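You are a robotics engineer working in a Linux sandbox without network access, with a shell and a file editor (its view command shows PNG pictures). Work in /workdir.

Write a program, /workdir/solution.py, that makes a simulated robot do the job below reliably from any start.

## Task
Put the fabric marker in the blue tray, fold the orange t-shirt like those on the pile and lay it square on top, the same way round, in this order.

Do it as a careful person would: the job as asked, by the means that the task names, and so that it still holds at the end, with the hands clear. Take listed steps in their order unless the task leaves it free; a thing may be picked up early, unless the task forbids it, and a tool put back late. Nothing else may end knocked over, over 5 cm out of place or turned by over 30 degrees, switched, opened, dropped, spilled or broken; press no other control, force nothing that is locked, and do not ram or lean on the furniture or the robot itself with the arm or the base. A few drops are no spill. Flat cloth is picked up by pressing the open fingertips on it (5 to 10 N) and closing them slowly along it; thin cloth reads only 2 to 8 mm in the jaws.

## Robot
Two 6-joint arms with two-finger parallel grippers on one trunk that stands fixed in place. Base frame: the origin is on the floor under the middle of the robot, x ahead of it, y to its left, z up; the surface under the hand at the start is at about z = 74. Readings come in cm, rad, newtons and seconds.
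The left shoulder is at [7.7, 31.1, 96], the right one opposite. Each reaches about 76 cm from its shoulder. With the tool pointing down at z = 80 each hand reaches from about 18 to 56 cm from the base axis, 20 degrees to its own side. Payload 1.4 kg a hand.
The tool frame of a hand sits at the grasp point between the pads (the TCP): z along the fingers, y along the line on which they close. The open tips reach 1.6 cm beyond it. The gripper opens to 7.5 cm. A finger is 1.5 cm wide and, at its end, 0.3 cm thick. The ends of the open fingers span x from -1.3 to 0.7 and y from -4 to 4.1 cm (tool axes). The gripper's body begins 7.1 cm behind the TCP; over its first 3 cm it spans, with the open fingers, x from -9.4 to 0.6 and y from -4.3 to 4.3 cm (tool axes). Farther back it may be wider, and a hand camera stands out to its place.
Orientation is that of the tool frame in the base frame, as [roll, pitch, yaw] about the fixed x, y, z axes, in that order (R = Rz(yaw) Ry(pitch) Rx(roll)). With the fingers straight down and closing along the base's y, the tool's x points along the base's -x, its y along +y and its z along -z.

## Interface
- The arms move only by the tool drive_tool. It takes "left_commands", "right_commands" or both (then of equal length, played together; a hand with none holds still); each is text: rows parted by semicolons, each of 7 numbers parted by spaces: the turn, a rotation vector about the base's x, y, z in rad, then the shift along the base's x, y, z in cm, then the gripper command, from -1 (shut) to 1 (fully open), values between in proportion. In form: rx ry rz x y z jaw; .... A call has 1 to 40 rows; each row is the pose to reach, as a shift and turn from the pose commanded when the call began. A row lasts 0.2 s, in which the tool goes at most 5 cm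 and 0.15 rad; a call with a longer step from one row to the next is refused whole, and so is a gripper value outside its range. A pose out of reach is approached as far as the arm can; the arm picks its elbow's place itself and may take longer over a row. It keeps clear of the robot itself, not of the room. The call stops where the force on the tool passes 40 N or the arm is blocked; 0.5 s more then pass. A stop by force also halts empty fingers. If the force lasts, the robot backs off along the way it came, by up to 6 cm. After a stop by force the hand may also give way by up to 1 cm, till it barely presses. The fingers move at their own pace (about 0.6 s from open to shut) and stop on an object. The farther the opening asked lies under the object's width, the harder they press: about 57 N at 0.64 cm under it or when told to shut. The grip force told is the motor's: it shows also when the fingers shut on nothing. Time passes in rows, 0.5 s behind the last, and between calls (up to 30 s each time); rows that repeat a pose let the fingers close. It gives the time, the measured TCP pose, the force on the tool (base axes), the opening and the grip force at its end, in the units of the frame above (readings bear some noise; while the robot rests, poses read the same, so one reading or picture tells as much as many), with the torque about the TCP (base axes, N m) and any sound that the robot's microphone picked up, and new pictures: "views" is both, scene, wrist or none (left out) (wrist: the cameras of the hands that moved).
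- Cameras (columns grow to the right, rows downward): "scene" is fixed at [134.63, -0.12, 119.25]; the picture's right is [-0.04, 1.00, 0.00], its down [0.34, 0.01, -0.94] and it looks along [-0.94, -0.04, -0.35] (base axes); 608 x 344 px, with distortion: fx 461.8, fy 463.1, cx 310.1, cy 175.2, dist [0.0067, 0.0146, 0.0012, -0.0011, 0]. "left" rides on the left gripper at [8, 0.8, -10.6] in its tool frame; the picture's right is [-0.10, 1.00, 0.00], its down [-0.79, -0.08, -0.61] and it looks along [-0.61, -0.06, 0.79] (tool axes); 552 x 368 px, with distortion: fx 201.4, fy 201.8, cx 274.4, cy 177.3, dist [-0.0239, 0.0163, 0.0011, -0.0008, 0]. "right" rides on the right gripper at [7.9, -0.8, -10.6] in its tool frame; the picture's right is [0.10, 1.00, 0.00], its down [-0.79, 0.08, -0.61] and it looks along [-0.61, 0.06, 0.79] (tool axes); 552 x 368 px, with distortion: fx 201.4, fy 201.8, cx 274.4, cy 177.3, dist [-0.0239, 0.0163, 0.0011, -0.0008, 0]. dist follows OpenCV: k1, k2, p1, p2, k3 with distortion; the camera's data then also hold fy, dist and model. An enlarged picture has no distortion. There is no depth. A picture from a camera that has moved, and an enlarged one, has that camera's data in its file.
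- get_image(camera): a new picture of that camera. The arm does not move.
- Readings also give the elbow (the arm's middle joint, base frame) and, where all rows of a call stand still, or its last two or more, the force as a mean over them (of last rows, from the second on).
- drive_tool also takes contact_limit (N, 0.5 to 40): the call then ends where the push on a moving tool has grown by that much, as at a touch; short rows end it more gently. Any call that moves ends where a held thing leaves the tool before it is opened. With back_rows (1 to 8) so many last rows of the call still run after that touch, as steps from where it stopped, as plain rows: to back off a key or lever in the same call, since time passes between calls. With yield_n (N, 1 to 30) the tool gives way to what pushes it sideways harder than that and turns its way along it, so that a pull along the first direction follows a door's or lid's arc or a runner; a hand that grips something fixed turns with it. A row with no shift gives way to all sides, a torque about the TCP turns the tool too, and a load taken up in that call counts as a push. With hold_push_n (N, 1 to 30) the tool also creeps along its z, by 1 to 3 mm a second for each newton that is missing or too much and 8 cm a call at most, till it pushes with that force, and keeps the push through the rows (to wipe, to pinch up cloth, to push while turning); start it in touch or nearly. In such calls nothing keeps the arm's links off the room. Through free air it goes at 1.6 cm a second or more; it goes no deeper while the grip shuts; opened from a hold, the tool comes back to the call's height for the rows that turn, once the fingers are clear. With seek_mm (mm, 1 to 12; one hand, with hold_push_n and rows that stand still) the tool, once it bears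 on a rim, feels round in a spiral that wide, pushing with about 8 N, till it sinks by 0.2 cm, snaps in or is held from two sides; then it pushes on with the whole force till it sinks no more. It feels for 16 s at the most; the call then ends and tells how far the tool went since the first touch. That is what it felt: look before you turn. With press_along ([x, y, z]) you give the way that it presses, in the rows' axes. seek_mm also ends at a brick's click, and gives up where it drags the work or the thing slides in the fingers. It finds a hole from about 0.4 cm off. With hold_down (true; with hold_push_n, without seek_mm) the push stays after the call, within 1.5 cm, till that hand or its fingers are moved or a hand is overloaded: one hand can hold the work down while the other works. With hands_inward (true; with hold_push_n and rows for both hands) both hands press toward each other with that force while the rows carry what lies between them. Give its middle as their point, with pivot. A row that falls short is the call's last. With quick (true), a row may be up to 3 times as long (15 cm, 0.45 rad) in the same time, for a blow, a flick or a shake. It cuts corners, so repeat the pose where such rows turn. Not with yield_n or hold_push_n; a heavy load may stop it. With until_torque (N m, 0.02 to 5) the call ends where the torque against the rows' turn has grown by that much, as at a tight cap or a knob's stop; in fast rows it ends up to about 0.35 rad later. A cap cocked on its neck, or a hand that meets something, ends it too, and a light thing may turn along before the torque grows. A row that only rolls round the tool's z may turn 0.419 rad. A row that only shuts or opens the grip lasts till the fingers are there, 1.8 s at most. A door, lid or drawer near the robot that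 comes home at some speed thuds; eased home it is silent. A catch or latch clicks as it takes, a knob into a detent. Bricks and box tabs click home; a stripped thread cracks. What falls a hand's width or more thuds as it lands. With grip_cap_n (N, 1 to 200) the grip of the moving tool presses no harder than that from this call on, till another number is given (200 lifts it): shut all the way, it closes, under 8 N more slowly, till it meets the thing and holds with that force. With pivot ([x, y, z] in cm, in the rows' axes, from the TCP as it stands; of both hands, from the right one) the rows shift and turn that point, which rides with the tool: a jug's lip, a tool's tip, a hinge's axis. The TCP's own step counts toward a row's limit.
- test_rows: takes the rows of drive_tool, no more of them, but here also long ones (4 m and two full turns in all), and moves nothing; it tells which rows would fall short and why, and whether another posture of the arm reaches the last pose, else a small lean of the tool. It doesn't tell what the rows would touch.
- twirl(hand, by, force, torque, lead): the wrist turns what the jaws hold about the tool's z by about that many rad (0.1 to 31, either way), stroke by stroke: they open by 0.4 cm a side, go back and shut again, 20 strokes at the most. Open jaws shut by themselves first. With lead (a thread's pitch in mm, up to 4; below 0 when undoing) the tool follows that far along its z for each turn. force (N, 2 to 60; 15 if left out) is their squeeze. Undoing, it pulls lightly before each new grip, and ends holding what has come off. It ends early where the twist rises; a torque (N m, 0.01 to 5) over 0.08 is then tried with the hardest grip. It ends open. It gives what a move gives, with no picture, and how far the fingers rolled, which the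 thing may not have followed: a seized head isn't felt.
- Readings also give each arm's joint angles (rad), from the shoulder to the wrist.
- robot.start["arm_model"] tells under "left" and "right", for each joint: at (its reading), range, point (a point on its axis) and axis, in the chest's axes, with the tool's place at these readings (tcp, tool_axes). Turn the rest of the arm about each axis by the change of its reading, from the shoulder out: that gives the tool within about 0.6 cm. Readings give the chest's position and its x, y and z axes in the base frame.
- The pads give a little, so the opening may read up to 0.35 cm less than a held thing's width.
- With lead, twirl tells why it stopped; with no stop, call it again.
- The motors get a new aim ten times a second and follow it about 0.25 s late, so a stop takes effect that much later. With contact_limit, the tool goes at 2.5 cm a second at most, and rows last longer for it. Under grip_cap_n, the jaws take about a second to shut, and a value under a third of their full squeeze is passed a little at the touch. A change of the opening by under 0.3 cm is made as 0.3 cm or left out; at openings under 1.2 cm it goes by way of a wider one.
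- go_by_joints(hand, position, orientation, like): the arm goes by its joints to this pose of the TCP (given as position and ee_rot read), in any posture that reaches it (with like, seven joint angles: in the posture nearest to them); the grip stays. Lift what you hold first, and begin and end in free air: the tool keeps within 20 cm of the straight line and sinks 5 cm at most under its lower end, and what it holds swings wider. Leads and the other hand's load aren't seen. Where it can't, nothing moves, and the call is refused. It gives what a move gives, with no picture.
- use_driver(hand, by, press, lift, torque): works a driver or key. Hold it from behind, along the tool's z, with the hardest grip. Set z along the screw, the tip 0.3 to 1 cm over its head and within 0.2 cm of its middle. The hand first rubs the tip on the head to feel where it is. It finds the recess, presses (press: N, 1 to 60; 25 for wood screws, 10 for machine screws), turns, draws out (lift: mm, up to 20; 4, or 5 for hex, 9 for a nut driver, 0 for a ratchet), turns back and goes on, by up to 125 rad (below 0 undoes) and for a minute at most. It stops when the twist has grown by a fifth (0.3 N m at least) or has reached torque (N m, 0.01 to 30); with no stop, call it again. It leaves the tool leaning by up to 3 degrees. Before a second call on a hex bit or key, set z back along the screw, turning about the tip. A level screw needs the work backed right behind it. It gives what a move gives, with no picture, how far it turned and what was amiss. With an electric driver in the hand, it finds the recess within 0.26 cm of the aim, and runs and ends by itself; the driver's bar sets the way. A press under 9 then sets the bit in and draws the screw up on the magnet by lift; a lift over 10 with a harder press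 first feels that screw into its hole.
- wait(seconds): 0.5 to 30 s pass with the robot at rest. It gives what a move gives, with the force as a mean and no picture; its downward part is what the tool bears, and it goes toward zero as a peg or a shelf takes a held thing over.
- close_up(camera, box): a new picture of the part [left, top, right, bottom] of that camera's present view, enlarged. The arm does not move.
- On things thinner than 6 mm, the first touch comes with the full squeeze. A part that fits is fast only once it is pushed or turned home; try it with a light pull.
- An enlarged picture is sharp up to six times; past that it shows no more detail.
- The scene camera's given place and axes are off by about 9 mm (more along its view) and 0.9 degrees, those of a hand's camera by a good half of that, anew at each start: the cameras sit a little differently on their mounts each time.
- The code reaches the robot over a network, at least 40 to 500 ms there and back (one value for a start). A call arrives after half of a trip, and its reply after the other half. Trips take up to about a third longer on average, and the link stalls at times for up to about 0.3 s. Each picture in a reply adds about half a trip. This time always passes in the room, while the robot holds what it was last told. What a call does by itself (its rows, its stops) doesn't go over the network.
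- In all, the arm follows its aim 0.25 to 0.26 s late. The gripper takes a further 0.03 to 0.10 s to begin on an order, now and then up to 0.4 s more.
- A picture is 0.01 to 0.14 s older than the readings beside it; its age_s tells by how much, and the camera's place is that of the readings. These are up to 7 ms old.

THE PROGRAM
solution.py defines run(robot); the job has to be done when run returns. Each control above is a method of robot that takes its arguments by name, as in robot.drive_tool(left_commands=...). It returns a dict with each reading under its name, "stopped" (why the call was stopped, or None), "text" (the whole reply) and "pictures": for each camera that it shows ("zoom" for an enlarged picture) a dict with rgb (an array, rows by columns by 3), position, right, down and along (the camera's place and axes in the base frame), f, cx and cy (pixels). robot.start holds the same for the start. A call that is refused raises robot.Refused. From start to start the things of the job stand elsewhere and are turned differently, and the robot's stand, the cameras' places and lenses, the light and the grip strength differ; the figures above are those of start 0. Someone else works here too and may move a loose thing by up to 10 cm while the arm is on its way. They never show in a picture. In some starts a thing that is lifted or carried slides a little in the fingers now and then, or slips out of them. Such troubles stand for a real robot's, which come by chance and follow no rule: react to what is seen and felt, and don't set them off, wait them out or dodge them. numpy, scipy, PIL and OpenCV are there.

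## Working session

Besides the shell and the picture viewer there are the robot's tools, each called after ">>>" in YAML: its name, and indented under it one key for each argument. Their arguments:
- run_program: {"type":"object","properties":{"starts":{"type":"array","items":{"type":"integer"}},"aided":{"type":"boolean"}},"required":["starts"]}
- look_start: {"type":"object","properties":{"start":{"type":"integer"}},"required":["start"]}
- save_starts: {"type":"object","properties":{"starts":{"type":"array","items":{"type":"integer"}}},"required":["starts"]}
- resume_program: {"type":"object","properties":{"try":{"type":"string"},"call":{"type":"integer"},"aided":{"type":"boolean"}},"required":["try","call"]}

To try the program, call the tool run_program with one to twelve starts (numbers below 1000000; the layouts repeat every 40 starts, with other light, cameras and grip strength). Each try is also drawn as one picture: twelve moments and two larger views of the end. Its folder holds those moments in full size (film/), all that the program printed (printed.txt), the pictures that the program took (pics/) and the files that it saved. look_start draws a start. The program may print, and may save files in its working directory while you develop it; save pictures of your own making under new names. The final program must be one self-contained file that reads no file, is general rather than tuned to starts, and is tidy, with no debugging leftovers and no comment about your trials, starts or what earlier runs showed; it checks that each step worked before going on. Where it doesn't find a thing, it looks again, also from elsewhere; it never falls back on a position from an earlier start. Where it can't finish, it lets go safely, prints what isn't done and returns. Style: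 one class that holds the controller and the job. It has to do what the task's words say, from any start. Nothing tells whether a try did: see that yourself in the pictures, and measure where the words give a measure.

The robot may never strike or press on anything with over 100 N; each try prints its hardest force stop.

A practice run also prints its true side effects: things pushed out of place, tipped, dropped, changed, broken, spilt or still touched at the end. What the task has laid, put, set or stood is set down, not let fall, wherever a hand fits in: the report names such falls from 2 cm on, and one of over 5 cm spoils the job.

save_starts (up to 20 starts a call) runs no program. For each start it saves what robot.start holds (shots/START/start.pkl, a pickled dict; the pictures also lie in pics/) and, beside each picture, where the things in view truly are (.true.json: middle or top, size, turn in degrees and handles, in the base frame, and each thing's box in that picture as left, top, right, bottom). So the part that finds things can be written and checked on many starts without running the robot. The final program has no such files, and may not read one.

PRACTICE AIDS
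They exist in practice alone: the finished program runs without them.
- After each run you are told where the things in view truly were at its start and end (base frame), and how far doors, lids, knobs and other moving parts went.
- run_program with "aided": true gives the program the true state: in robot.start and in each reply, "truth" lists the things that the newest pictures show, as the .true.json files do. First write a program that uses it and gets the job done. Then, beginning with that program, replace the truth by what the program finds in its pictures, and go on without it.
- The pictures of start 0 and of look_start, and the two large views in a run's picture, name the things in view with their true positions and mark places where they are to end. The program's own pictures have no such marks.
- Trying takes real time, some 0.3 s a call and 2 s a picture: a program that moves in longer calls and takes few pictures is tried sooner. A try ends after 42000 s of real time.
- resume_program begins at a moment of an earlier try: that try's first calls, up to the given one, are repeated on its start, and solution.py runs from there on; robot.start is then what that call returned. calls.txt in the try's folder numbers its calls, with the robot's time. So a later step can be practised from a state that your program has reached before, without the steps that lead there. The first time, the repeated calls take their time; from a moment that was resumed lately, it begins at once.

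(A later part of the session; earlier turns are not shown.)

```bash
cd /workdir; cat src/a_base.py
```

```text
"""Puts the fabric marker in the blue tray, then folds the t-shirt onto the pile.

Lengths are in cm, angles in rad. A hand's pose is the point between its fingertips and
the tool's axes, both in the frame of a map of the table that is made at the start.
"""
import re
from contextlib import suppress
from math import acos, asin, atan2, cos, hypot, pi, sin

import cv2
import numpy as np
from scipy import ndimage
from scipy.spatial.transform import Rotation

HANDS = ("left", "right")
SIDE = {"left": 1, "right": -1}
UP = np.array([0.0, 0.0, 1.0])
DOWN = np.diag([-1.0, 1.0, -1.0])

TABLE = 74.0                            # height of the table top
BENCH = (16.0, 76.0, -54.0, 52.0)       # the part of it in use: x from, to, y from, to
CELLS = 4.0                             # cells per cm in which things are outlined
CLOTH = 0.45                            # thickness of a garment lying flat
MARKER_LENGTH, MARKER_RADIUS, MARKER_CAP = 13.6, 0.85, 4.7
PILE_FRINGE = 0.5                       # how far the pile's layers reach beyond the outline of its top
TRAY_FLOOR, TRAY_RIM = 0.4, 3.0         # heights over the table
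TRAY_INSIDE = np.array([17.0, 7.0])

SHOULDER = {"left": np.array([6.0, 30.0, 96.0]), "right": np.array([6.0, -30.0, 96.0])}
BEAM = np.array([[-15.0, -42.0, 78.5], [16.5, 42.0, 87.0]])      # corners of the trunk's part that bears the arms
UPPER_ARM, FOREARM, ELBOW_SET, WRIST = 26.4, 25.224, 0.2402, 7.4
WRIST_TO_TCP = np.array([4.4, 0.0, 16.63])
TCP_TO_TIP = 1.6
WRIST_RANGE = 1.96
OPEN = 7.5
STILL_ROWS = 4                          # end a long move, in which an arm may have begun to sway
STIFFNESS = np.array([8000.0, 8000.0, 8000.0, 1000.0, 1000.0, 1000.0])     # N cm / rad
FRICTION_LAG = np.radians([0.28, 0.7, 0.7, 0.5, 0.5, 0.35])
SAG = np.array([0.0, 2.2e-4, 0.0, 6.8e-4, 6.5e-4, 0.0])                   # unread give, rad / cm of lever

# An arm's errors: joint offsets, the tool's shift and turn, the shoulder's shift and tilt, the share of SAG.
ERROR_SPREAD = np.array([0.008] * 3 + [0.05] * 3 + [0.25] * 3 + [0.006] * 3 + [1.0, 1.0, 0.5] + [0.003] * 2 + [0.1])
ERROR_MEAN = np.array([0.0] * 16 + [-0.0155, 1.0]) / ERROR_SPREAD
POSE_NOISE = np.array([0.13] * 3 + [0.005] * 3)


def turn(vector):
    return cv2.Rodrigues(np.asarray(vector, float))[0]


def turn_vector(matrix):
    return Rotation.from_matrix(matrix).as_rotvec()


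def unit(angle):
    return np.array([cos(angle), sin(angle), 0.0])


def wrap(angle, period=2 * pi):
    return (angle + period / 2) % period - period / 2


def tool(yaw, pitch=0.0):
    """Axes of a hand that points down, faces along yaw and has its fingers pitched forward."""
    return turn(UP * yaw) @ turn([0, -pitch, 0]) @ DOWN


def eased(count):
    """Fractions of a way, one for each row, that start and end gently."""
    t = (np.arange(count) + 0.5) / count
    speed = np.minimum(1, np.minimum(t, 1 - t) / min(0.5, 2.5 / count))
    return np.cumsum(speed) / speed.sum()


def around(point, radius):
    return point[0] - radius, point[0] + radius, point[1] - radius, point[1] + radius


def is_bare(tint):
    return (tint.min(axis=-1) > 0.22) & (tint.max(axis=-1) < 1.4 * tint.min(axis=-1))


def is_orange(tint):
    return (tint[..., 0] > 1.7 * tint[..., 2]) & (tint[..., 0] > tint[..., 1])


def is_blue(tint):
    return tint[..., 2] > 1.7 * tint[..., 0]


class Failed(Exception):
    """A step cannot be finished."""


class ShirtFolder:
    def __init__(self, robot):
        self.robot = robot
        self.last = robot.start
        self.sift = cv2.SIFT_create(contrastThreshold=0.012, edgeThreshold=8)
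        self.map_views = []
        self.scene_pose = self.shirt = self.pile = None
        self.finger_mask, self.table_colour = {}, {}
        self.mount_shift = {hand: np.zeros(3) for hand in HANDS}
        self.arm_error = {hand: ERROR_MEAN for hand in HANDS}
        self.sightings = {hand: [] for hand in HANDS}
        self.commanded, self.goal, self.joints, self.drag, self.trim = {}, {}, {}, {}, {}
        self.not_reached = {}
        for hand in HANDS:
            self.take_over(hand, self.last[hand + "_grip_width"])

    # ---------------------------------------------------------------- kinematics

    @staticmethod
    def inverse(hand, tcp, axes):
        """Joint angles for a pose of the TCP, or None where it is too far."""
        x, y, z = tcp - axes @ WRIST_TO_TCP - SHOULDER[hand]
        heading = atan2(y, x)
        local = turn(-UP * heading) @ axes
        pitch = atan2(local[0, 2], -local[2, 2])
        out, high = hypot(x, y) - 2 - WRIST * sin(pitch), z + WRIST * cos(pitch)
        span = hypot(out, high)
        if not 2 < span < UPPER_ARM + FOREARM:
            return None
        upper = atan2(high, out) + acos((UPPER_ARM ** 2 + span ** 2 - FOREARM ** 2) / (2 * UPPER_ARM * span))
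        fore = atan2(high - UPPER_ARM * sin(upper), out - UPPER_ARM * cos(upper)) - ELBOW_SET
        roll = asin(np.clip(local[1, 2], -1, 1))
        rest = (turn([0, -pitch, 0]) @ turn([roll, 0, 0]) @ DOWN).T @ local
        return np.array([heading, pi / 2 - upper, upper - fore, pi / 2 + fore - pitch, roll,
                         atan2(rest[1, 0], rest[0, 0])])

    @staticmethod
    def forward(hand, q):
        upper = pi / 2 - q[1]
        fore = upper - q[2]
        pitch = pi / 2 + fore - q[3]
        out = 2 + UPPER_ARM * cos(upper) + FOREARM * cos(fore + ELBOW_SET) + WRIST * sin(pitch)
        high = UPPER_ARM * sin(upper) + FOREARM * sin(fore + ELBOW_SET) - WRIST * cos(pitch)
        axes = turn(UP * q[0]) @ turn([0, -pitch, 0]) @ turn([q[4], 0, 0]) @ DOWN @ turn(UP * q[5])
        return SHOULDER[hand] + unit(q[0]) * out + UP * high + axes @ WRIST_TO_TCP, axes

    def jacobian(self, hand, q):
        tcp, axes = self.forward(hand, q)
        columns = []
        for step in np.eye(6) * 1e-4:
            moved, turned = self.forward(hand, q + step)
            spin = turned @ axes.T
            columns.append([*(moved - tcp), spin[2, 1], spin[0, 2], spin[1, 0]])
        return np.array(columns).T / 1e-4

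    def in_reach(self, hand, tip, axes, margin=0.08):
        """An arm whose wrist leans farther out than it reads is not to be trusted near full stretch."""
        q = self.inverse(hand, tip - axes[:, 2] * TCP_TO_TIP, axes)
        bend = 0.4 + 3 * max(0, -self.arm_error[hand][3] * ERROR_SPREAD[3])
        return q is not None and min(2.05 - q[1], q[2] - bend, 3.0 - q[2], 1.53 - abs(q[3]), 1.53 - abs(q[4])) > margin

    @staticmethod
    def leaned(hand, tip, axes, angle):
        """The axes with the fingers leaned away from the shoulder."""
        away = tip - SHOULDER[hand]
        return turn(np.array([away[1], -away[0], 0]) / hypot(*away[:2]) * angle) @ axes

    def lean_needed(self, hand, tip, axes, least=0.0):
        def first(angles):
            return next((a for a in angles if self.in_reach(hand, tip, self.leaned(hand, tip, axes, a))), None)
        rough = first(np.arange(least, 1.6, 0.12))
        if rough is None:
            raise Failed(f"the {hand} hand cannot reach {np.round(tip).tolist()}")
        return rough if rough == least else first(rough - 0.02 * np.arange(5, -1, -1))

    # ---------------------------------------------------------------- where the hands truly are

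    def reading(self, hand):
        return (np.array(self.last[hand + "_position"], float),
                Rotation.from_euler("xyz", self.last[hand + "_ee_rot"]).as_matrix())

    def error_terms(self, hand, q):
        """How each of an arm's errors, as large as its spread, shifts and turns the TCP."""
        tcp, axes = self.forward(hand, q)
        terms = np.zeros((6, len(ERROR_SPREAD)))
        terms[:, :6] = jacobian = self.jacobian(hand, q)
        terms[:3, 6:9] = terms[3:, 9:12] = axes
        terms[:3, 12:15] = np.eye(3)
        x, y, z = tcp - SHOULDER[hand]
        terms[:, 15:17] = [[0, z], [-z, 0], [y, -x], [1, 0], [0, 1], [0, 0]]
        terms[:, 17] = jacobian @ (-jacobian[2] * SAG)
        return terms * ERROR_SPREAD

    def true_pose(self, hand):
        """The fingertips' place and the tool's axes now."""
        tcp, axes = self.reading(hand)
        error = self.error_terms(hand, self.read_joints(hand)) @ self.arm_error[hand]
        axes = turn(error[3:]) @ axes
        return tcp + error[:3] + axes[:, 2] * TCP_TO_TIP, axes

    def read_joints(self, hand):
        q = self.inverse(hand, *self.reading(hand))
        return self.joints[hand] if q is None else q

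    def motor_pose(self, hand, tip, axes, least_lean=0.0, error=np.zeros(6)):
        """The joint angles to read for a true pose, the lean and the twist that it takes to be in
        reach, and the arm's error there."""
        twist = 0.0
        for _ in range(2 if error.any() else 3):
            read_axes = turn(-error[3:]) @ axes @ turn(UP * twist)
            lean = self.lean_needed(hand, tip - error[:3], read_axes, least_lean)
            read_axes = self.leaned(hand, tip - error[:3], read_axes, lean)
            tcp = tip - error[:3] - read_axes[:, 2] * TCP_TO_TIP
            q = self.inverse(hand, tcp, read_axes)
            for _ in range(3):
                excess = q[5] - np.clip(q[5], -WRIST_RANGE, WRIST_RANGE)
                twisted = self.inverse(hand, tcp, read_axes @ turn(UP * -excess)) if excess else None
                if twisted is not None:
                    q, read_axes, twist = twisted, read_axes @ turn(UP * -excess), twist - excess
            error = self.error_terms(hand, q) @ self.arm_error[hand]
            error[:3] += np.cross(error[3:], read_axes[:, 2] * TCP_TO_TIP)
        return q, lean, twist, error

    def reaches(self, hand, tip, axes):
        """Whether the hand can take this pose as it is."""
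        try:
            q, lean, _, _ = self.motor_pose(hand, tip, axes)
        except Failed:
            return False
        return lean == 0 and abs(q[5]) < WRIST_RANGE - 0.05

    def is_clear(self, hand, tip, axes, push):
        """Whether the robot itself is out of the way when the hand pushes down at this pose."""
        q = self.motor_pose(hand, tip, axes)[0]
        row = (*self.forward(hand, self.pushing(hand, q, push)), self.goal[hand][2])
        return "fall short" not in self.robot.test_rows(**{hand + "_commands": self.as_text(hand, [row])})["text"]

    # ---------------------------------------------------------------- motion

    def shortfalls(self):
        """The hands that fell short in the last call, each with the row's number and the distance."""
        found = {hand: re.search(r"\(row (\d+):.*?short by ([\d.]+)", str(value))
                 for key, value in self.last.items() for hand in HANDS if key.startswith(hand) and "reach" in key}
        return {hand: (int(match[1]), float(match[2])) if match else (1, 99.0) for hand, match in found.items()}

    def last_aim(self, hand, rows):
        """The pose that stays commanded when a call has ended with a row that fell short."""
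        short = self.shortfalls()
        number = min(row for row, _ in short.values())
        before, row = ([(*self.commanded[hand], 0.0)] + rows)[number - 1:number + 1]
        missed = short[hand][1] / (np.linalg.norm(row[0] - before[0]) + 1e-3) if hand in short else 0
        return self.between(before, row, [max(1 - missed, 0.1)])[0][:2]

    def aim_after_stop(self, hand):
        """The pose that is commanded after a stop. A blocked arm may have swayed on, so it is told that pose anew."""
        if "blocked" in self.last["stopped"]:
            with suppress(self.robot.Refused):
                self.robot.go_by_joints(hand=hand, position=self.last[hand + "_position"],
                                        orientation=self.last[hand + "_ee_rot"], like=self.last[hand + "_joint angles"])
        return self.reading(hand)

    def take_over(self, hand, width, aim=None):
        """Plan on from where the hand is."""
        self.commanded[hand] = aim or self.reading(hand)
        self.joints[hand] = self.read_joints(hand)
        self.drag[hand], self.trim[hand] = np.zeros(6), np.zeros(3)
        self.goal[hand] = (*self.true_pose(hand), width)

    def motor_path(self, hand, path, push):
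        """TCP commands for a path: leaned where it is far, and with the arm's errors, its
        friction and its give under a downward push allowed for."""
        tips, leans, errors = [], [], [np.zeros(6)]
        for (before, _, _), (tip, axes, _) in zip([self.goal[hand]] + path, path):
            self.trim[hand] = self.trim[hand] * np.exp(-np.linalg.norm(tip - before) / 40)
            tips.append(tip + self.trim[hand])
            _, lean, _, error = self.motor_pose(hand, tips[-1], axes, 0.0, errors[-1])
            leans.append(lean)
            errors.append(error)
        index = np.arange(len(path))
        leans = (np.array(leans) - 0.06 * abs(index[:, None] - index)).max(axis=1)
        pushes = np.interp(np.linspace(0, 1, len(path)), np.linspace(0, 1, np.size(push)), np.ravel(push))
        commands = []
        for tip, (_, axes, width), lean, error, force in zip(tips, path, leans, errors[1:], pushes):
            q = self.motor_pose(hand, tip, axes, lean, error)[0]
            self.drag[hand] = np.clip(self.drag[hand] + (q - self.joints[hand]) / 0.004, -1, 1)
            self.joints[hand] = q
            commands.append((*self.forward(hand, self.pushing(hand, q + FRICTION_LAG * self.drag[hand], force)), width))
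        return commands

    def pushing(self, hand, q, force):
        return q - force * self.jacobian(hand, q)[2] / STIFFNESS if force else q

    @staticmethod
    def between(a, b, parts):
        spin = turn_vector(b[1] @ a[1].T)
        return [(a[0] + (b[0] - a[0]) * t, turn(spin * t) @ a[1], a[2] + (b[2] - a[2]) * t) for t in parts]

    def row_size(self, hand, a, b, step, angle, joint_angle):
        """The way between two poses, in rows of at most this step, turn and turn of a joint."""
        size = max(np.linalg.norm(b[0] - a[0]) / step, np.linalg.norm(turn_vector(b[1] @ a[1].T)) / angle)
        joints = [self.inverse(hand, *pose[:2]) for pose in (a, b)] if joint_angle else [None]
        return size if any(q is None for q in joints) else max(size, abs(joints[1] - joints[0]).max() / joint_angle)

    def subdivided(self, begin, paths, step, angle, joint_angle=None):
        """The hands' paths in step with each other, in rows within these limits. With a limit for
        the joints, they also start and end gently."""
        length = max(len(path) for path in paths.values())
        rows, now = {hand: [] for hand in paths}, dict(begin)
        for i in range(length):
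            then = {hand: path[min(i, len(path) - 1)] for hand, path in paths.items()}
            size = max(self.row_size(hand, now[hand], then[hand], step, angle, joint_angle) for hand in paths)
            count = max(1, int(np.ceil(size - 1e-6)))
            parts = list(range(1, count + 1))
            if joint_angle and size > 0.45:
                parts += [0.35] * (i == 0) + [count - 0.45, count - 0.13] * (i == length - 1)
            for hand in paths:
                rows[hand] += self.between(now[hand], then[hand], np.sort(parts) / count)
            now = then
        return rows

    def as_text(self, hand, rows):
        tcp, axes = self.commanded[hand]
        return "; ".join(" ".join(f"{v:.4f}" for v in (*turn_vector(r @ axes.T), *(p - tcp),
                                                      np.clip(2 * w / OPEN - 1, -1, 1))) for p, r, w in rows)

    def move(self, step, push, **paths):
        """Take the hands through their waypoints (tip, axes, opening); None keeps a value.
        Tells whether they got there."""
        for hand, path in paths.items():
            filled = [self.goal[hand]]
            for point in path:
                filled.append(tuple(old if new is None else new for old, new in zip(filled[-1], point)))
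            paths[hand] = [(np.asarray(tip, float), axes, width) for tip, axes, width in filled[1:]]
        paths = self.subdivided(self.goal, paths, step, 0.13)
        commands = {hand: self.motor_path(hand, path, push) for hand, path in paths.items()}
        begin = {hand: (*self.commanded[hand], self.goal[hand][2]) for hand in paths}
        rows = self.subdivided(begin, commands, 4.95, 0.149, 0.22)
        if any(np.linalg.norm(path[-1][0] - self.goal[hand][0]) > 10 for hand, path in paths.items()):
            rows = {hand: own + own[-1:] * STILL_ROWS for hand, own in rows.items()}
        for first in range(0, len(next(iter(rows.values()))), 40):
            part = {hand: all_rows[first:first + 40] for hand, all_rows in rows.items()}
            self.last = self.robot.drive_tool(**{hand + "_commands": self.as_text(hand, part[hand]) for hand in part})
            if self.last["stopped"] or self.shortfalls():
                gaps = [[row[0] for row in path] - self.true_pose(hand)[0] for hand, path in paths.items()]
                done = int(np.linalg.norm(gaps, axis=2).sum(axis=0).argmin())
                self.not_reached = {hand: path[min(done + 1, len(path) - 1):] for hand, path in paths.items()}
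                for hand in paths:
                    aim = self.aim_after_stop(hand) if self.last["stopped"] else self.last_aim(hand, part[hand])
                    self.take_over(hand, paths[hand][done][2], aim)
                return False
            for hand in paths:
                self.commanded[hand] = part[hand][-1][:2]
        for hand in paths:
            self.goal[hand] = paths[hand][-1]
        return True

    def must_move(self, step=4.0, push=0.0, slack=0.0, **paths):
        """As move, but it may end short by the slack. What a stop leaves of the way is tried once
        more, slowly, unless force stopped it."""
        for speed in (step, min(step, 1.5)):
            if self.move(speed, push, **paths):
                return
            paths = self.not_reached
            if all(np.linalg.norm(path[-1][0] - self.goal[hand][0]) < slack for hand, path in paths.items()):
                return
            if "force" in str(self.last["stopped"]):
                break
        raise Failed(f"an arm did not get through ({self.last['stopped'] or 'it fell short'})")

    def settle(self, *hands):
        """Let the next moves make up for what the soft arms miss of their goals."""
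        for hand in hands:
            self.trim[hand] = self.trim[hand] + np.clip(self.goal[hand][0] - self.true_pose(hand)[0], -1.5, 1.5)

    def opening(self, hand):
        return self.last[hand + "_grip_width"]
```

```bash
cd /workdir; cat src/d_marker.py src/e_fold.py src/f_run.py
```

```text
    # ---------------------------------------------------------------- the marker

    CARRY_HEIGHT = 4.2

    @staticmethod
    def marker_pose(middle, yaw, pitch, roll):
        """Where the hand is when it holds the marker lying on this point; roll turns it about its length."""
        axes = turn(unit(yaw) * roll) @ tool(yaw, pitch)
        return middle + UP * MARKER_RADIUS + axes[:, 2] * 0.5, axes

    def plan_hold(self, hand, middle, angle, pitches, most_roll):
        """The most upright (yaw, pitch, roll) with which a hand can be at a marker lying there."""
        heading = atan2(*(middle - SHOULDER[hand])[1::-1])
        holds = [(heading + wrap(angle + flip - heading), pitch, roll) for flip in (0, pi) for pitch in pitches
                 for roll in np.arange(-7, 8) * 0.1 if abs(roll) <= most_roll]
        for hold in sorted(holds, key=lambda h: h[1] + 2 * abs(h[2]) + 0.1 * abs(h[0] - heading)):
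            tip, axes = self.marker_pose(middle, *hold)
            if abs(hold[0] - heading) < 2 and self.reaches(hand, tip + UP * self.CARRY_HEIGHT, axes):
                return hold
        return None

    def plan_pick(self, hand, marker):
        most_roll = 0.25 if hand == "right" else 0.55
        return self.plan_hold(hand, marker["middle"], marker["angle"], np.arange(8) * 0.1, most_roll)

    @staticmethod
    def lies_on(point, thing):
        return np.linalg.norm(thing["points"][:, :2] - point[:2], axis=1).min() < 0.5

    def locate_tray(self, views):
        """The tray in these views or, unless they show all of it, in new ones from all cameras."""
        tray = self.find_tray(views)
        whole = tray and (TRAY_INSIDE + 0.7 < (tray["length"], tray["width"])).all()
        return tray if whole else self.search("tray", self.find_tray)

    def locate_marker(self, views, tray, box=BENCH):
        """The marker, with the height of what it lies on."""
        marker = self.find_marker(views, box)
        if marker and (self.lies_on(marker["middle"], tray) or self.lies_on(marker["middle"], self.shirt)):
            return self.find_marker(views, around(marker["middle"], 12), TABLE + TRAY_FLOOR)
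        return marker

    @staticmethod
    def in_tray(marker, tray, margin=0.3):
        """Whether both ends of the marker lie inside the tray's walls by this margin."""
        ends = marker["middle"] + np.outer([-0.5, 0.5], unit(marker["angle"]) * MARKER_LENGTH) - tray["middle"]
        return (abs(ends @ turn(UP * tray["angle"]))[:, :2] < TRAY_INSIDE / 2 - margin).all()

    @staticmethod
    def has_moved(tray, seen):
        """Whether a tray that may be partly hidden is seen somewhere else."""
        hidden = abs(seen["length"] - tray["length"]) + abs(seen["width"] - tray["width"])
        return (np.linalg.norm(seen["middle"] - tray["middle"]) > 1 + hidden
                or abs(wrap(seen["angle"] - tray["angle"], pi)) > 0.12 + 0.1 * hidden)

    def relay_spot(self):
        """A bare place where the left hand can lay the marker pointing at the right shoulder."""
        cloth = self.shirt["points"][::7]
        spots = self.grid((28, 46, 0, 45), TABLE, 1.0).reshape(-1, 3)
        for spot in spots[np.argsort(np.linalg.norm(spots - SHOULDER["right"], axis=1))]:
            angle = atan2(*(spot - SHOULDER["right"])[1::-1])
            if hypot(*(spot - SHOULDER["left"])[:2]) > 19 and all(
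                    np.linalg.norm(cloth - spot - unit(angle) * along, axis=1).min() > 2 for along in (-7, 0, 7)):
                return {"middle": spot, "angle": angle}
        raise Failed("there is no room to pass the marker on")

    def pick_marker(self, hand, marker, tray):
        """Grip the marker where it is seen from just above. Gives the hold, or None."""
        for _ in range(4):
            hold = marker and self.plan_pick(hand, marker)
            if hold is None:
                return None
            tip, axes = self.marker_pose(marker["middle"], *hold)
            above = tip - axes[:, 2] * 8
            over = [(np.r_[above[:2], 90], axes, OPEN)] if np.linalg.norm(above - self.goal[hand][0]) > 12 else []
            self.must_move(**{hand: over + [(above, axes, OPEN)]})
            self.settle(hand)
            before, box = marker, around(marker["middle"], 18)
            marker = (self.locate_marker([self.look(hand)], tray, box)
                      or self.locate_marker([self.scene_view(box)], tray, box))
            if marker and np.linalg.norm(marker["middle"] - before["middle"]) < 2.5:
                hold = (hold[0] + wrap(marker["angle"] - hold[0], pi), *hold[1:])
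                if abs(wrap(marker["angle"] - before["angle"], pi)) < 0.25:
                    break
        else:
            return None
        tip, axes = self.marker_pose(marker["middle"], *hold)
        self.must_move(2.5, **{hand: [(tip - axes[:, 2] * 4, axes, 3.3 if marker["middle"][2] > TABLE + 0.1 else 4.4)]})
        self.settle(hand)
        self.lower(hand, tip, axes)
        self.must_move(**{hand: [(None, None, 2.6), (None, None, 0.0)]})
        if not self.holds_marker(hand):
            return None
        self.must_move(1.5, **{hand: [(tip + UP * self.CARRY_HEIGHT, None, None)]})
        return (marker["middle"], *hold) if self.holds_marker(hand) else None

    def lower(self, hand, tip, axes):
        """Come down on a place ever more slowly; a touch may end it early."""
        heights = (1.7, 1.2, 0.85, 0.6, 0.38, 0.18, 0.0)
        self.move(1.0, 0.0, **{hand: [(tip + UP * height, axes, None) for height in heights]})

    def holds_marker(self, hand):
        return 0.9 < self.opening(hand) < 2.8

    def carry_marker(self, hand, held, place):
        """Carry the marker low, level and round the pile, till it is over the place. Gives the new hold."""
        hold = self.plan_hold(hand, place["middle"], place["angle"], [held[2]], 0.75)
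        if hold is None:
            raise Failed(f"the {hand} hand cannot reach the place for the marker")
        begin, end, pile = held[0], place["middle"], np.r_[self.pile["middle"][:2], TABLE]
        way = end - begin
        nearest = begin + way * np.clip((pile - begin) @ way / max(way @ way, 1), 0.3, 0.7)
        corner = pile + (nearest - pile) * max(1, 26 / np.linalg.norm(nearest - pile))
        legs = np.cumsum([0, np.linalg.norm(corner - begin), np.linalg.norm(end - corner)])
        path = []
        for t in eased(max(int(legs[2] / 3.2), int(abs(hold[0] - held[1]) / 0.08)) + 3):
            point = np.array([np.interp(t * legs[2], legs, column) for column in zip(begin, corner, end)])
            turned = np.add(held[1:], np.subtract(hold, held[1:]) * min(1, 1.25 * t))
            path.append((*self.marker_pose(point + UP * self.CARRY_HEIGHT, *turned), 0.0))
        if not self.move(4.0, 0.0, **{hand: path}) and self.holds_marker(hand):
            self.must_move(1.5, **self.not_reached)
        return (end, *hold)

    def set_marker_down(self, hand, held):
        self.settle(hand)
        tip, axes = self.marker_pose(*held)
        self.lower(hand, tip + UP * 0.15, axes)
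        width = self.opening(hand) + 1.1
        self.must_move(1.2, **{hand: [(None, None, width), (None, None, None), (tip - axes[:, 2] * 4, None, None)]})

    def put_down(self, *hands):
        """Lower whatever the hands hold to what is below it and open them there."""
        paths = {}
        for hand in hands:
            tip, _, width = self.goal[hand]
            if width == 0 and self.opening(hand) > 0.04:
                over_pile = self.pile and np.linalg.norm(self.pile["points"][:, :2] - tip[:2], axis=1).min() < 2
                paths[hand] = [(np.r_[tip[:2], self.pile["middle"][2] + 2.2 if over_pile else TABLE + 1.2], None, None)]
        if paths:
            self.move(1.5, 0.0, **paths)
            self.move(1.5, 0.0, **{hand: [(None, None, 3.0), (None, None, None)] for hand in paths})

    def rise(self, hand):
        """Draw a hand back and up from what it worked on, and look at that."""
        tip, axes, _ = self.goal[hand]
        clear = tip - axes[:, 2] * 4
        self.must_move(3.0, **{hand: [(clear, None, max(self.opening(hand), 2.5)),
                                      (clear - axes[:, 2] * 3 + UP * 3, None, OPEN)]})
        view = self.look(hand)
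        self.must_move(**{hand: [(np.r_[self.goal[hand][0][:2], 92], None, None), self.rest_pose(hand)]})
        return view

    def bring_marker(self, hand, marker, tray):
        """Take the marker to the tray or, with the left hand, toward it. Gives where to look for it next."""
        held = self.pick_marker(hand, marker, tray)
        if held is None:
            return marker["middle"]
        held = self.carry_marker(hand, held, tray if hand == "right" else self.relay_spot())
        for _ in range(2 if hand == "right" else 0):
            seen = self.find_tray([self.scene_view(around(tray["middle"], 24))])
            if not (seen and self.has_moved(tray, seen) and self.holds_marker(hand)):
                break
            tray, held = seen, self.carry_marker(hand, held, seen)
        if self.holds_marker(hand):
            self.set_marker_down(hand, held)
        return held[0]

    def stow_marker(self, views):
        """Bring the marker into the tray; where the right hand cannot reach it, the left passes it on."""
        tray = self.locate_tray(views[-2:])
        marker = self.search("marker", lambda seen: self.locate_marker(seen, tray), views)
        for _ in range(8):
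            if self.in_tray(marker, tray):
                return tray
            hand = next((hand for hand in HANDS[::-1] if self.plan_pick(hand, marker)), None)
            if hand is None:
                raise Failed("the marker lies out of reach")
            try:
                near = self.bring_marker(hand, marker, tray)
            except Failed:
                self.put_down(hand)
                near = None
            views = [self.rise(hand)] + self.scene_views()
            tray = self.locate_tray(views[-2:])
            marker = (near is not None and self.locate_marker(views, tray, around(near, 17))
                      or self.search("marker", lambda seen: self.locate_marker(seen, tray)))
        raise Failed("the marker did not get into the tray")

    # ---------------------------------------------------------------- the shirt

    FOLD_PLACE, FOLD_ANGLE = np.array([42.8, 4.0, TABLE]), 0.7      # where both hands can fold the sides
    PRESS = 8.5                         # N on the cloth while the fingers close
    BEND = 1.45                         # what a fold adds to the width beyond its line
    SIDE_STRETCH, STRIP_STRETCH, LAID_STRETCH = 1.7, 0.5, 1.2       # the hands part to keep the cloth taut
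    HEM_DROP, HEM_SHORT = 1.6, 2.0      # the hem is held lower and laid shorter, for the cloth gathered in its grip
    SKEW = 0.025                        # turn of the cross fold, which keeps the hem's flared corner under the top
    STRIP_SPACING = 10.3                # between the hands on the strip, so that their bodies stay apart
    TOE_IN = 0.3                        # the fingers point inward by this much while the strip hangs
    SMOOTHING = 4.6                     # the last of the way onto the pile, which draws the shirt flat

    def pinch(self, grips, widths, thickness):
        """Press the open fingertips on the cloth at each hand's (point, axes) and close them along it.
        A hand that gets less than its thickness has missed a layer and tries again."""
        def press(rows):
            return self.move(1.2, [row[2] for row in rows], **{
                hand: [(grips[hand][0] + UP * height, None, widths[hand] * part) for height, part, _ in rows]
                for hand in todo})

        todo, push = list(grips), self.PRESS
        for attempt in range(3):
            self.must_move(2.5, **{hand: [(grips[hand][0] + UP * 2.0, grips[hand][1], widths[hand])] for hand in todo})
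            self.settle(*todo)
            shut = [(-0.3, 0.0, push), (-0.36, 0.0, push)]
            if not press([(height, 1.0, 0.0) for height in (1.4, 1.0, 0.65, 0.3, 0.0)]
                         + [(0.0, 1.0, push * part) for part in (0.15, 0.35, 0.65, 1.0, 1.0)]
                         + [(-0.06 * k, 1 - 0.16 * k, push) for k in range(1, 5)] + shut):
                press(shut)
            self.must_move(1.2, **{hand: [(grips[hand][0] + UP * 0.6, None, None)] for hand in grips})
            todo = [hand for hand in todo if not (thickness[hand] if attempt < 2 else 0.08) < self.opening(hand) < 1.5]
            if not todo:
                return
            self.must_move(2.0, **{
                hand: [(None, None, widths[hand]), (None, None, None), (grips[hand][0] + UP * 2.5, None, None)]
                for hand in todo})
            push = min(push + 1.5, 10.0)
        raise Failed("the cloth could not be pinched")

    def carry(self, poses):
        """Take both hands through these pairs of poses and make sure that they still hold the cloth."""
        self.must_move(4.4, slack=3.0, **{hand: [(*pair[hand], 0.0) for pair in poses] for hand in HANDS})
        if min(self.opening(hand) for hand in HANDS) < 0.04:
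            raise Failed("the shirt slipped out of a hand")

    def let_go(self, width, aside):
        """Open the hands a little and draw them out of the cloth, up and to one side."""
        offsets = (UP * 0.2 + aside * 0.5, UP * 0.5 + aside * 0.7, UP * 3 + aside, UP * 9 + aside * 1.5)
        self.must_move(3.0, **{hand: [(self.goal[hand][0] + offset, None, width) for offset in offsets]
                               for hand in HANDS})

    def grip_fold_line(self, half, yaws, pitches):
        """Pinch the flat shirt at its shoulder and its hem, this far left of its middle, and lift it a little.
        Gives the distance between the grips, and the hands' poses."""
        widths, found_again = {"left": 3.2, "right": 3.8}, False
        for _ in range(4):
            shirt = self.shirt
            along, across = unit(shirt["angle"]), unit(shirt["angle"] + pi / 2)
            axes = {hand: tool(shirt["angle"] + yaws[hand], pitches[hand]) for hand in HANDS}
            line = shirt["hem"] + across * half
            shoulder = line + along * (shirt["u"][abs(shirt["v"] - half) < 0.4].max() - 2.0) + UP * 0.2
            hem = line + along * 2.4 + UP * 0.8
            self.must_move(left=[(shoulder + UP * 14, axes["left"], widths["left"]), (shoulder + UP * 9, None, None)],
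                           right=[(hem + UP * 17 + along * 6 - across * 18, axes["right"], widths["right"]),
                                  (hem + UP * 8 + along * 3 - across * 11, None, None)])
            if self.still_there(shirt, [self.look(hand) for hand in HANDS]) or found_again:
                break
            self.shirt = self.search("flat shirt", self.find_shirt)
            found_again = (np.linalg.norm(self.shirt["hem"] - shirt["hem"]) < 1
                           and abs(wrap(self.shirt["angle"] - shirt["angle"])) < 0.03)
        else:
            raise Failed("the shirt does not stay in one place")
        for _ in range(3):
            if not self.is_clear("right", hem - along * 0.8, axes["right"], self.PRESS + 3):
                hem = hem + along * 0.7
        self.must_move(2.5, left=[(shoulder + UP * 5, None, None), (shoulder + UP * 2, None, None)],
                       right=[(hem + UP * 2.5 + along - across * 4, None, None), (hem + UP * 2, None, None)])
        points = {"left": shoulder, "right": hem}
        self.pinch({hand: (points[hand], axes[hand]) for hand in HANDS}, widths, {"left": 0.08, "right": 0.27})
        lift = {"left": UP * 4.6, "right": UP * 4.2 - across * 2.5}
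        poses = [{hand: (points[hand] + lift[hand] * part, axes[hand]) for hand in HANDS} for part in (0.5, 1.0)]
        self.carry(poses)
        return np.linalg.norm(shoulder - hem), poses[-1]

    def fold_sides(self):
        """Lift the shirt by its left fold line and lay it to and fro, so that both sides end under its front."""
        yaws, pitches = {"left": 0.0, "right": -0.45}, {"left": 0.47, "right": -0.5}
        half = self.pile["width"] / 2 - self.BEND
        spacing, lifted = self.grip_fold_line(half, yaws, pitches)

        def pair(middle, angle, raised=1.0, laid=0.0):
            """Both hands' poses, with the shirt that far raised and that far laid down again."""
            along, across = unit(angle), unit(angle + pi / 2)
            drop = {"left": 0.0, "right": raised * (UP * self.HEM_DROP * (1 - laid) + across * self.HEM_SHORT * laid)}
            pitch = {hand: pitches[hand] * (1 - raised) + (0.03 + 0.31 * SIDE[hand]) * raised for hand in HANDS}
            return {hand: (middle + along * SIDE[hand] * (spacing + self.SIDE_STRETCH * raised) / 2 - drop[hand],
                           turn(-along * 0.3 * laid) @ tool(angle + yaws[hand], pitch[hand])) for hand in HANDS}

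        def over_place(sideways, height):
            return self.FOLD_PLACE + unit(self.FOLD_ANGLE + pi / 2) * sideways + UP * height

        # From the top to the knee the hanging side is laid out; from there the front is drawn back over it.
        hang = self.shirt["half_span"] + half + 1.1
        knee = np.array([-12.0, 2 * half + 0.6])
        top = np.array([knee[0] + 1.15 * (hang - knee[1]), hang])
        end = np.array([half - 0.7, 1.3])
        begin = (lifted["left"][0] + lifted["right"][0]) / 2
        turned = atan2(*(lifted["left"][0] - lifted["right"][0])[1::-1]) - self.FOLD_ANGLE
        self.carry([pair(begin + (over_place(*top) - begin) * t, self.FOLD_ANGLE + turned * max(0, 1 - t) ** 1.6, t)
                    for t in eased(22)])
        stretches = 0.83 * eased(19), 0.83 + 0.17 * eased(6)      # a halt keeps the arms from overshooting
        for stretch in stretches:
            self.carry([pair(over_place(*(top + (knee - top) * t)), self.FOLD_ANGLE) for t in stretch])
        for stretch in stretches:
            self.carry([pair(over_place(*(knee + (end - knee) * t + 4.25 * t * (1 - t))), self.FOLD_ANGLE, 1.0, t)
                        for t in stretch])
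        self.let_go(2.5, unit(self.FOLD_ANGLE + pi / 2))

    def find_strip(self, views):
        """The shirt with its sides folded under: its hem's middle, its angle and its measures."""
        found = self.patches(views, around(self.FOLD_PLACE, 30), [TABLE + CLOTH], is_orange)
        if not found or len(found[0]) < 500 * CELLS ** 2:
            return None
        points = found[0]
        angle = self.mirror_axis(points, self.FOLD_ANGLE + np.arange(-0.3, 0.3, 0.005))[0]
        middle, length, width = self.rectangle(points, angle)
        hem = middle - unit(angle) * length / 2
        u, v = (points - hem) @ unit(angle), (points - hem) @ unit(angle + pi / 2)
        collar = np.percentile(u, 99.8)
        likeness = self.find_chest(views, hem + unit(angle) * (collar - 11) + UP * CLOTH, angle)[0]
        if abs(width - self.pile["width"]) > 5 or abs(collar - self.shirt["length"]) > 5 or likeness < 0.25:
            return None
        return {"points": points, "hem": hem, "angle": angle, "u": u, "v": v, "length": collar, "width": width}

    def look_at_strip(self):
        """See that the pile is where it was, and how the strip lies."""
        along, across = unit(self.FOLD_ANGLE), unit(self.FOLD_ANGLE + pi / 2)
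        poses = {hand: [(self.FOLD_PLACE + across * 17 * SIDE[hand] - along * 2 + UP * 22,
                         tool(self.FOLD_ANGLE - SIDE[hand] * 1.4, 0.15), OPEN)] for hand in HANDS}
        self.must_move(left=poses["left"], right=[(self.pile["middle"] + [1, 9, 18], tool(-0.9, -0.25), OPEN)])
        if not self.still_there(self.pile, [self.look("right")]):
            self.pile = self.search("pile", lambda seen: self.find_pile(seen, around(self.pile["middle"], 24)))
        self.must_move(**poses)
        views = [self.look(hand) for hand in HANDS] + [self.scene_view(around(self.FOLD_PLACE, 25), (TABLE, TABLE + 2))]
        return self.search("evenly folded strip", self.find_strip, views)

    def fold_onto_pile(self, strip):
        """Lift the strip by its middle, so that it hangs doubled, and lay it on the pile from the far edge."""
        pile = self.pile
        yaws, pitches = {"left": -pi / 2, "right": pi / 2 - 0.2}, {"left": 0.7, "right": 0.42}
        along, across = unit(strip["angle"]), unit(strip["angle"] + pi / 2)
        crease = strip["length"] / 2 - 0.5
        edges = strip["v"][abs(strip["u"] - crease) < 0.5]
        begin = strip["hem"] + along * crease + across * (edges.min() + edges.max()) / 2 + UP * CLOTH
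        facing = strip["angle"] - self.SKEW

        def pair(middle, angle, hanging=0.0, laid=0.0):
            """Both hands' poses, with the strip that far hanging and that far laid down again."""
            line = unit(angle + pi / 2)
            spacing = self.STRIP_SPACING + self.STRIP_STRETCH * hanging + self.LAID_STRETCH * laid ** 2
            return {hand: (middle + line * SIDE[hand] * spacing / 2,
                           turn(line * 0.12 * laid) @ tool(angle + yaws[hand], pitches[hand] + self.TOE_IN * hanging))
                    for hand in HANDS}

        grips, width = pair(begin, facing), 5.0
        self.must_move(**{hand: [(point + UP * 8 + across * SIDE[hand] * 2, axes, width)]
                          for hand, (point, axes) in grips.items()})
        self.pinch(grips, dict.fromkeys(HANDS, width), dict.fromkeys(HANDS, 0.42))
        hang = strip["length"] - crease + 0.3
        lifted = begin + UP * (hang + 1.5)
        self.carry([pair(begin + (lifted - begin) * t, facing, t) for t in eased(8)])

        # The hanging ends touch down beyond the pile's collar edge and are drawn onto it at the last.
        toward, leftward = unit(pile["angle"]), unit(pile["angle"] + pi / 2)
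        top = pile["middle"] + toward * (pile["length"] / 2 + 3.1) + leftward * 0.7 + UP * (hang + 0.6)
        end = pile["middle"] - toward * (pile["length"] / 2 - 1.9) + leftward * 0.45 + UP * 2.2
        low, short = top - UP * self.SMOOTHING, end + toward * self.SMOOTHING + UP * 0.4
        turned = wrap(pile["angle"] - facing)
        self.carry([pair(lifted + (top - lifted) * [t, t, min(1, 2 * t)], facing + turned * min(1, 1.3 * t), 1)
                    for t in eased(17)])

        def arc(t):
            return pair(low + (short - low) * t + (UP - toward) * 2.83 * t * (1 - t), pile["angle"],
                        np.clip((0.8 - t) / 0.35, 0, 1), t)

        self.carry([pair(top + (low - top) * t, pile["angle"], 1) for t in eased(3)]
                   + [arc(0.9 * t) for t in eased(8)])
        self.settle(*HANDS)
        self.carry([arc(t) for t in (0.92, 0.96, 1.0)]
                   + [pair(short + (end - short) * t, pile["angle"], 0, 1) for t in eased(6)])
        self.let_go(2.2, toward * 0.9)

    def look_at_pile(self):
        """Take the left hand away and look at the pile from above and from both sides."""
        middle, angle = self.pile["middle"], self.pile["angle"]
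        self.must_move(left=[((30, 0, 100), tool(-1.0, 0.3), OPEN), self.rest_pose("left")],
                       right=[(np.r_[middle[:2] + [-3, -6], 99], tool(1.2, 0.1), OPEN)])
        views = []
        for ahead, aside, height, yaw, pitch in ((0, 3, 103, 1.45, -0.22), (-1, 2, 101, -1.3, -0.3)):
            tip = np.r_[middle[:2], height] + unit(angle) * ahead + unit(angle + pi / 2) * aside
            self.must_move(right=[(tip, tool(angle + yaw, pitch), OPEN)])
            views.append(self.look("right"))
        self.must_move(right=[((27, -45, 103), tool(-0.3), OPEN)])
        return views + [self.scene_view(around(middle, 16), (TABLE, middle[2] + 5))]

    def pile_fault(self, views):
        """What is wrong with the way the shirt lies on the pile, if anything."""
        pile = self.pile
        middle, angle = pile["middle"], pile["angle"]
        top = self.height_of(views, middle, angle, (8, 7), middle[2] + np.arange(-1, 6, 0.25))[0]
        likeness, offset = self.find_chest(views, np.r_[middle[:2], top], angle)
        found = self.patches(views[:-1], around(middle, 20), [middle[2] + 1.2], is_orange, 0.85)
        if top < middle[2] + 1 or not found:
            return "the shirt is not seen on the pile"
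        if likeness < 0.45 or abs(offset[1]) > 2.5:
            return "the collar is not in the middle on top"
        reach = abs((found[0] - middle) @ turn(UP * angle))[:, :2].max(axis=0)
        overhang = (reach - np.array([pile["length"], pile["width"]]) / 2 - PILE_FRINGE).max()
        return f"the shirt overhangs the pile by {overhang:.1f} cm" if overhang > 2.5 else None

    def fold_shirt(self):
        """Fold the shirt onto the pile. After a mishap, go on if it still lies flat or as a strip."""
        strip = None
        for _ in range(3):
            try:
                if strip is None:
                    self.fold_sides()
                    strip = self.look_at_strip()
                return self.fold_onto_pile(strip)
            except Failed as trouble:
                self.withdraw()
                views = self.tour(self.look) + self.scene_views()
                strip, flat = self.find_strip(views), self.find_shirt(views)
                if not (strip or flat):
                    raise Failed(f"{trouble}, and the shirt no longer lies smooth")
                self.shirt = flat or self.shirt
        raise Failed("three attempts at folding failed")

    # ---------------------------------------------------------------- the job

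    def withdraw(self):
        """Set down whatever is held and take both hands away."""
        self.put_down(*HANDS)
        for hand in HANDS:
            if np.linalg.norm(self.goal[hand][0] - self.rest_pose(hand)[0]) > 1:
                self.rise(hand)

    def work(self, undone):
        """Do the steps in their order, striking each from the list once it is seen to be done."""
        views = self.survey()
        self.pile = self.search("pile", self.find_pile, views)
        tray = self.stow_marker(views)
        marker_step = undone.pop(0)
        self.fold_shirt()
        views = self.look_at_pile()
        fault = self.pile_fault(views)
        if not fault:
            undone.pop()
        undone.insert(0, marker_step)
        marker = (self.locate_marker(views, tray, around(tray["middle"], 14))
                  or self.search("marker", lambda seen: self.locate_marker(seen, tray)))
        if not self.in_tray(marker, tray, -1.2):
            self.stow_marker(self.tour(self.look) + self.scene_views())
        undone.pop(0)
        if fault:
            raise Failed(fault)

    def run(self):
        undone = ["putting the marker in the tray", "folding the t-shirt neatly onto the pile"]
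        try:
            self.work(undone)
            print("Done: the marker is in the tray and the t-shirt lies folded on the pile.")
        except Exception as trouble:    # whatever ends the job, the hands have to let go
            print(f"Not done: {' and '.join(undone)}, since {trouble}.")
            try:
                self.withdraw()
            except (Failed, self.robot.Refused) as trouble:
                print(f"The hands could not be taken back, since {trouble}.")


def run(robot):
    ShirtFolder(robot).run()
```

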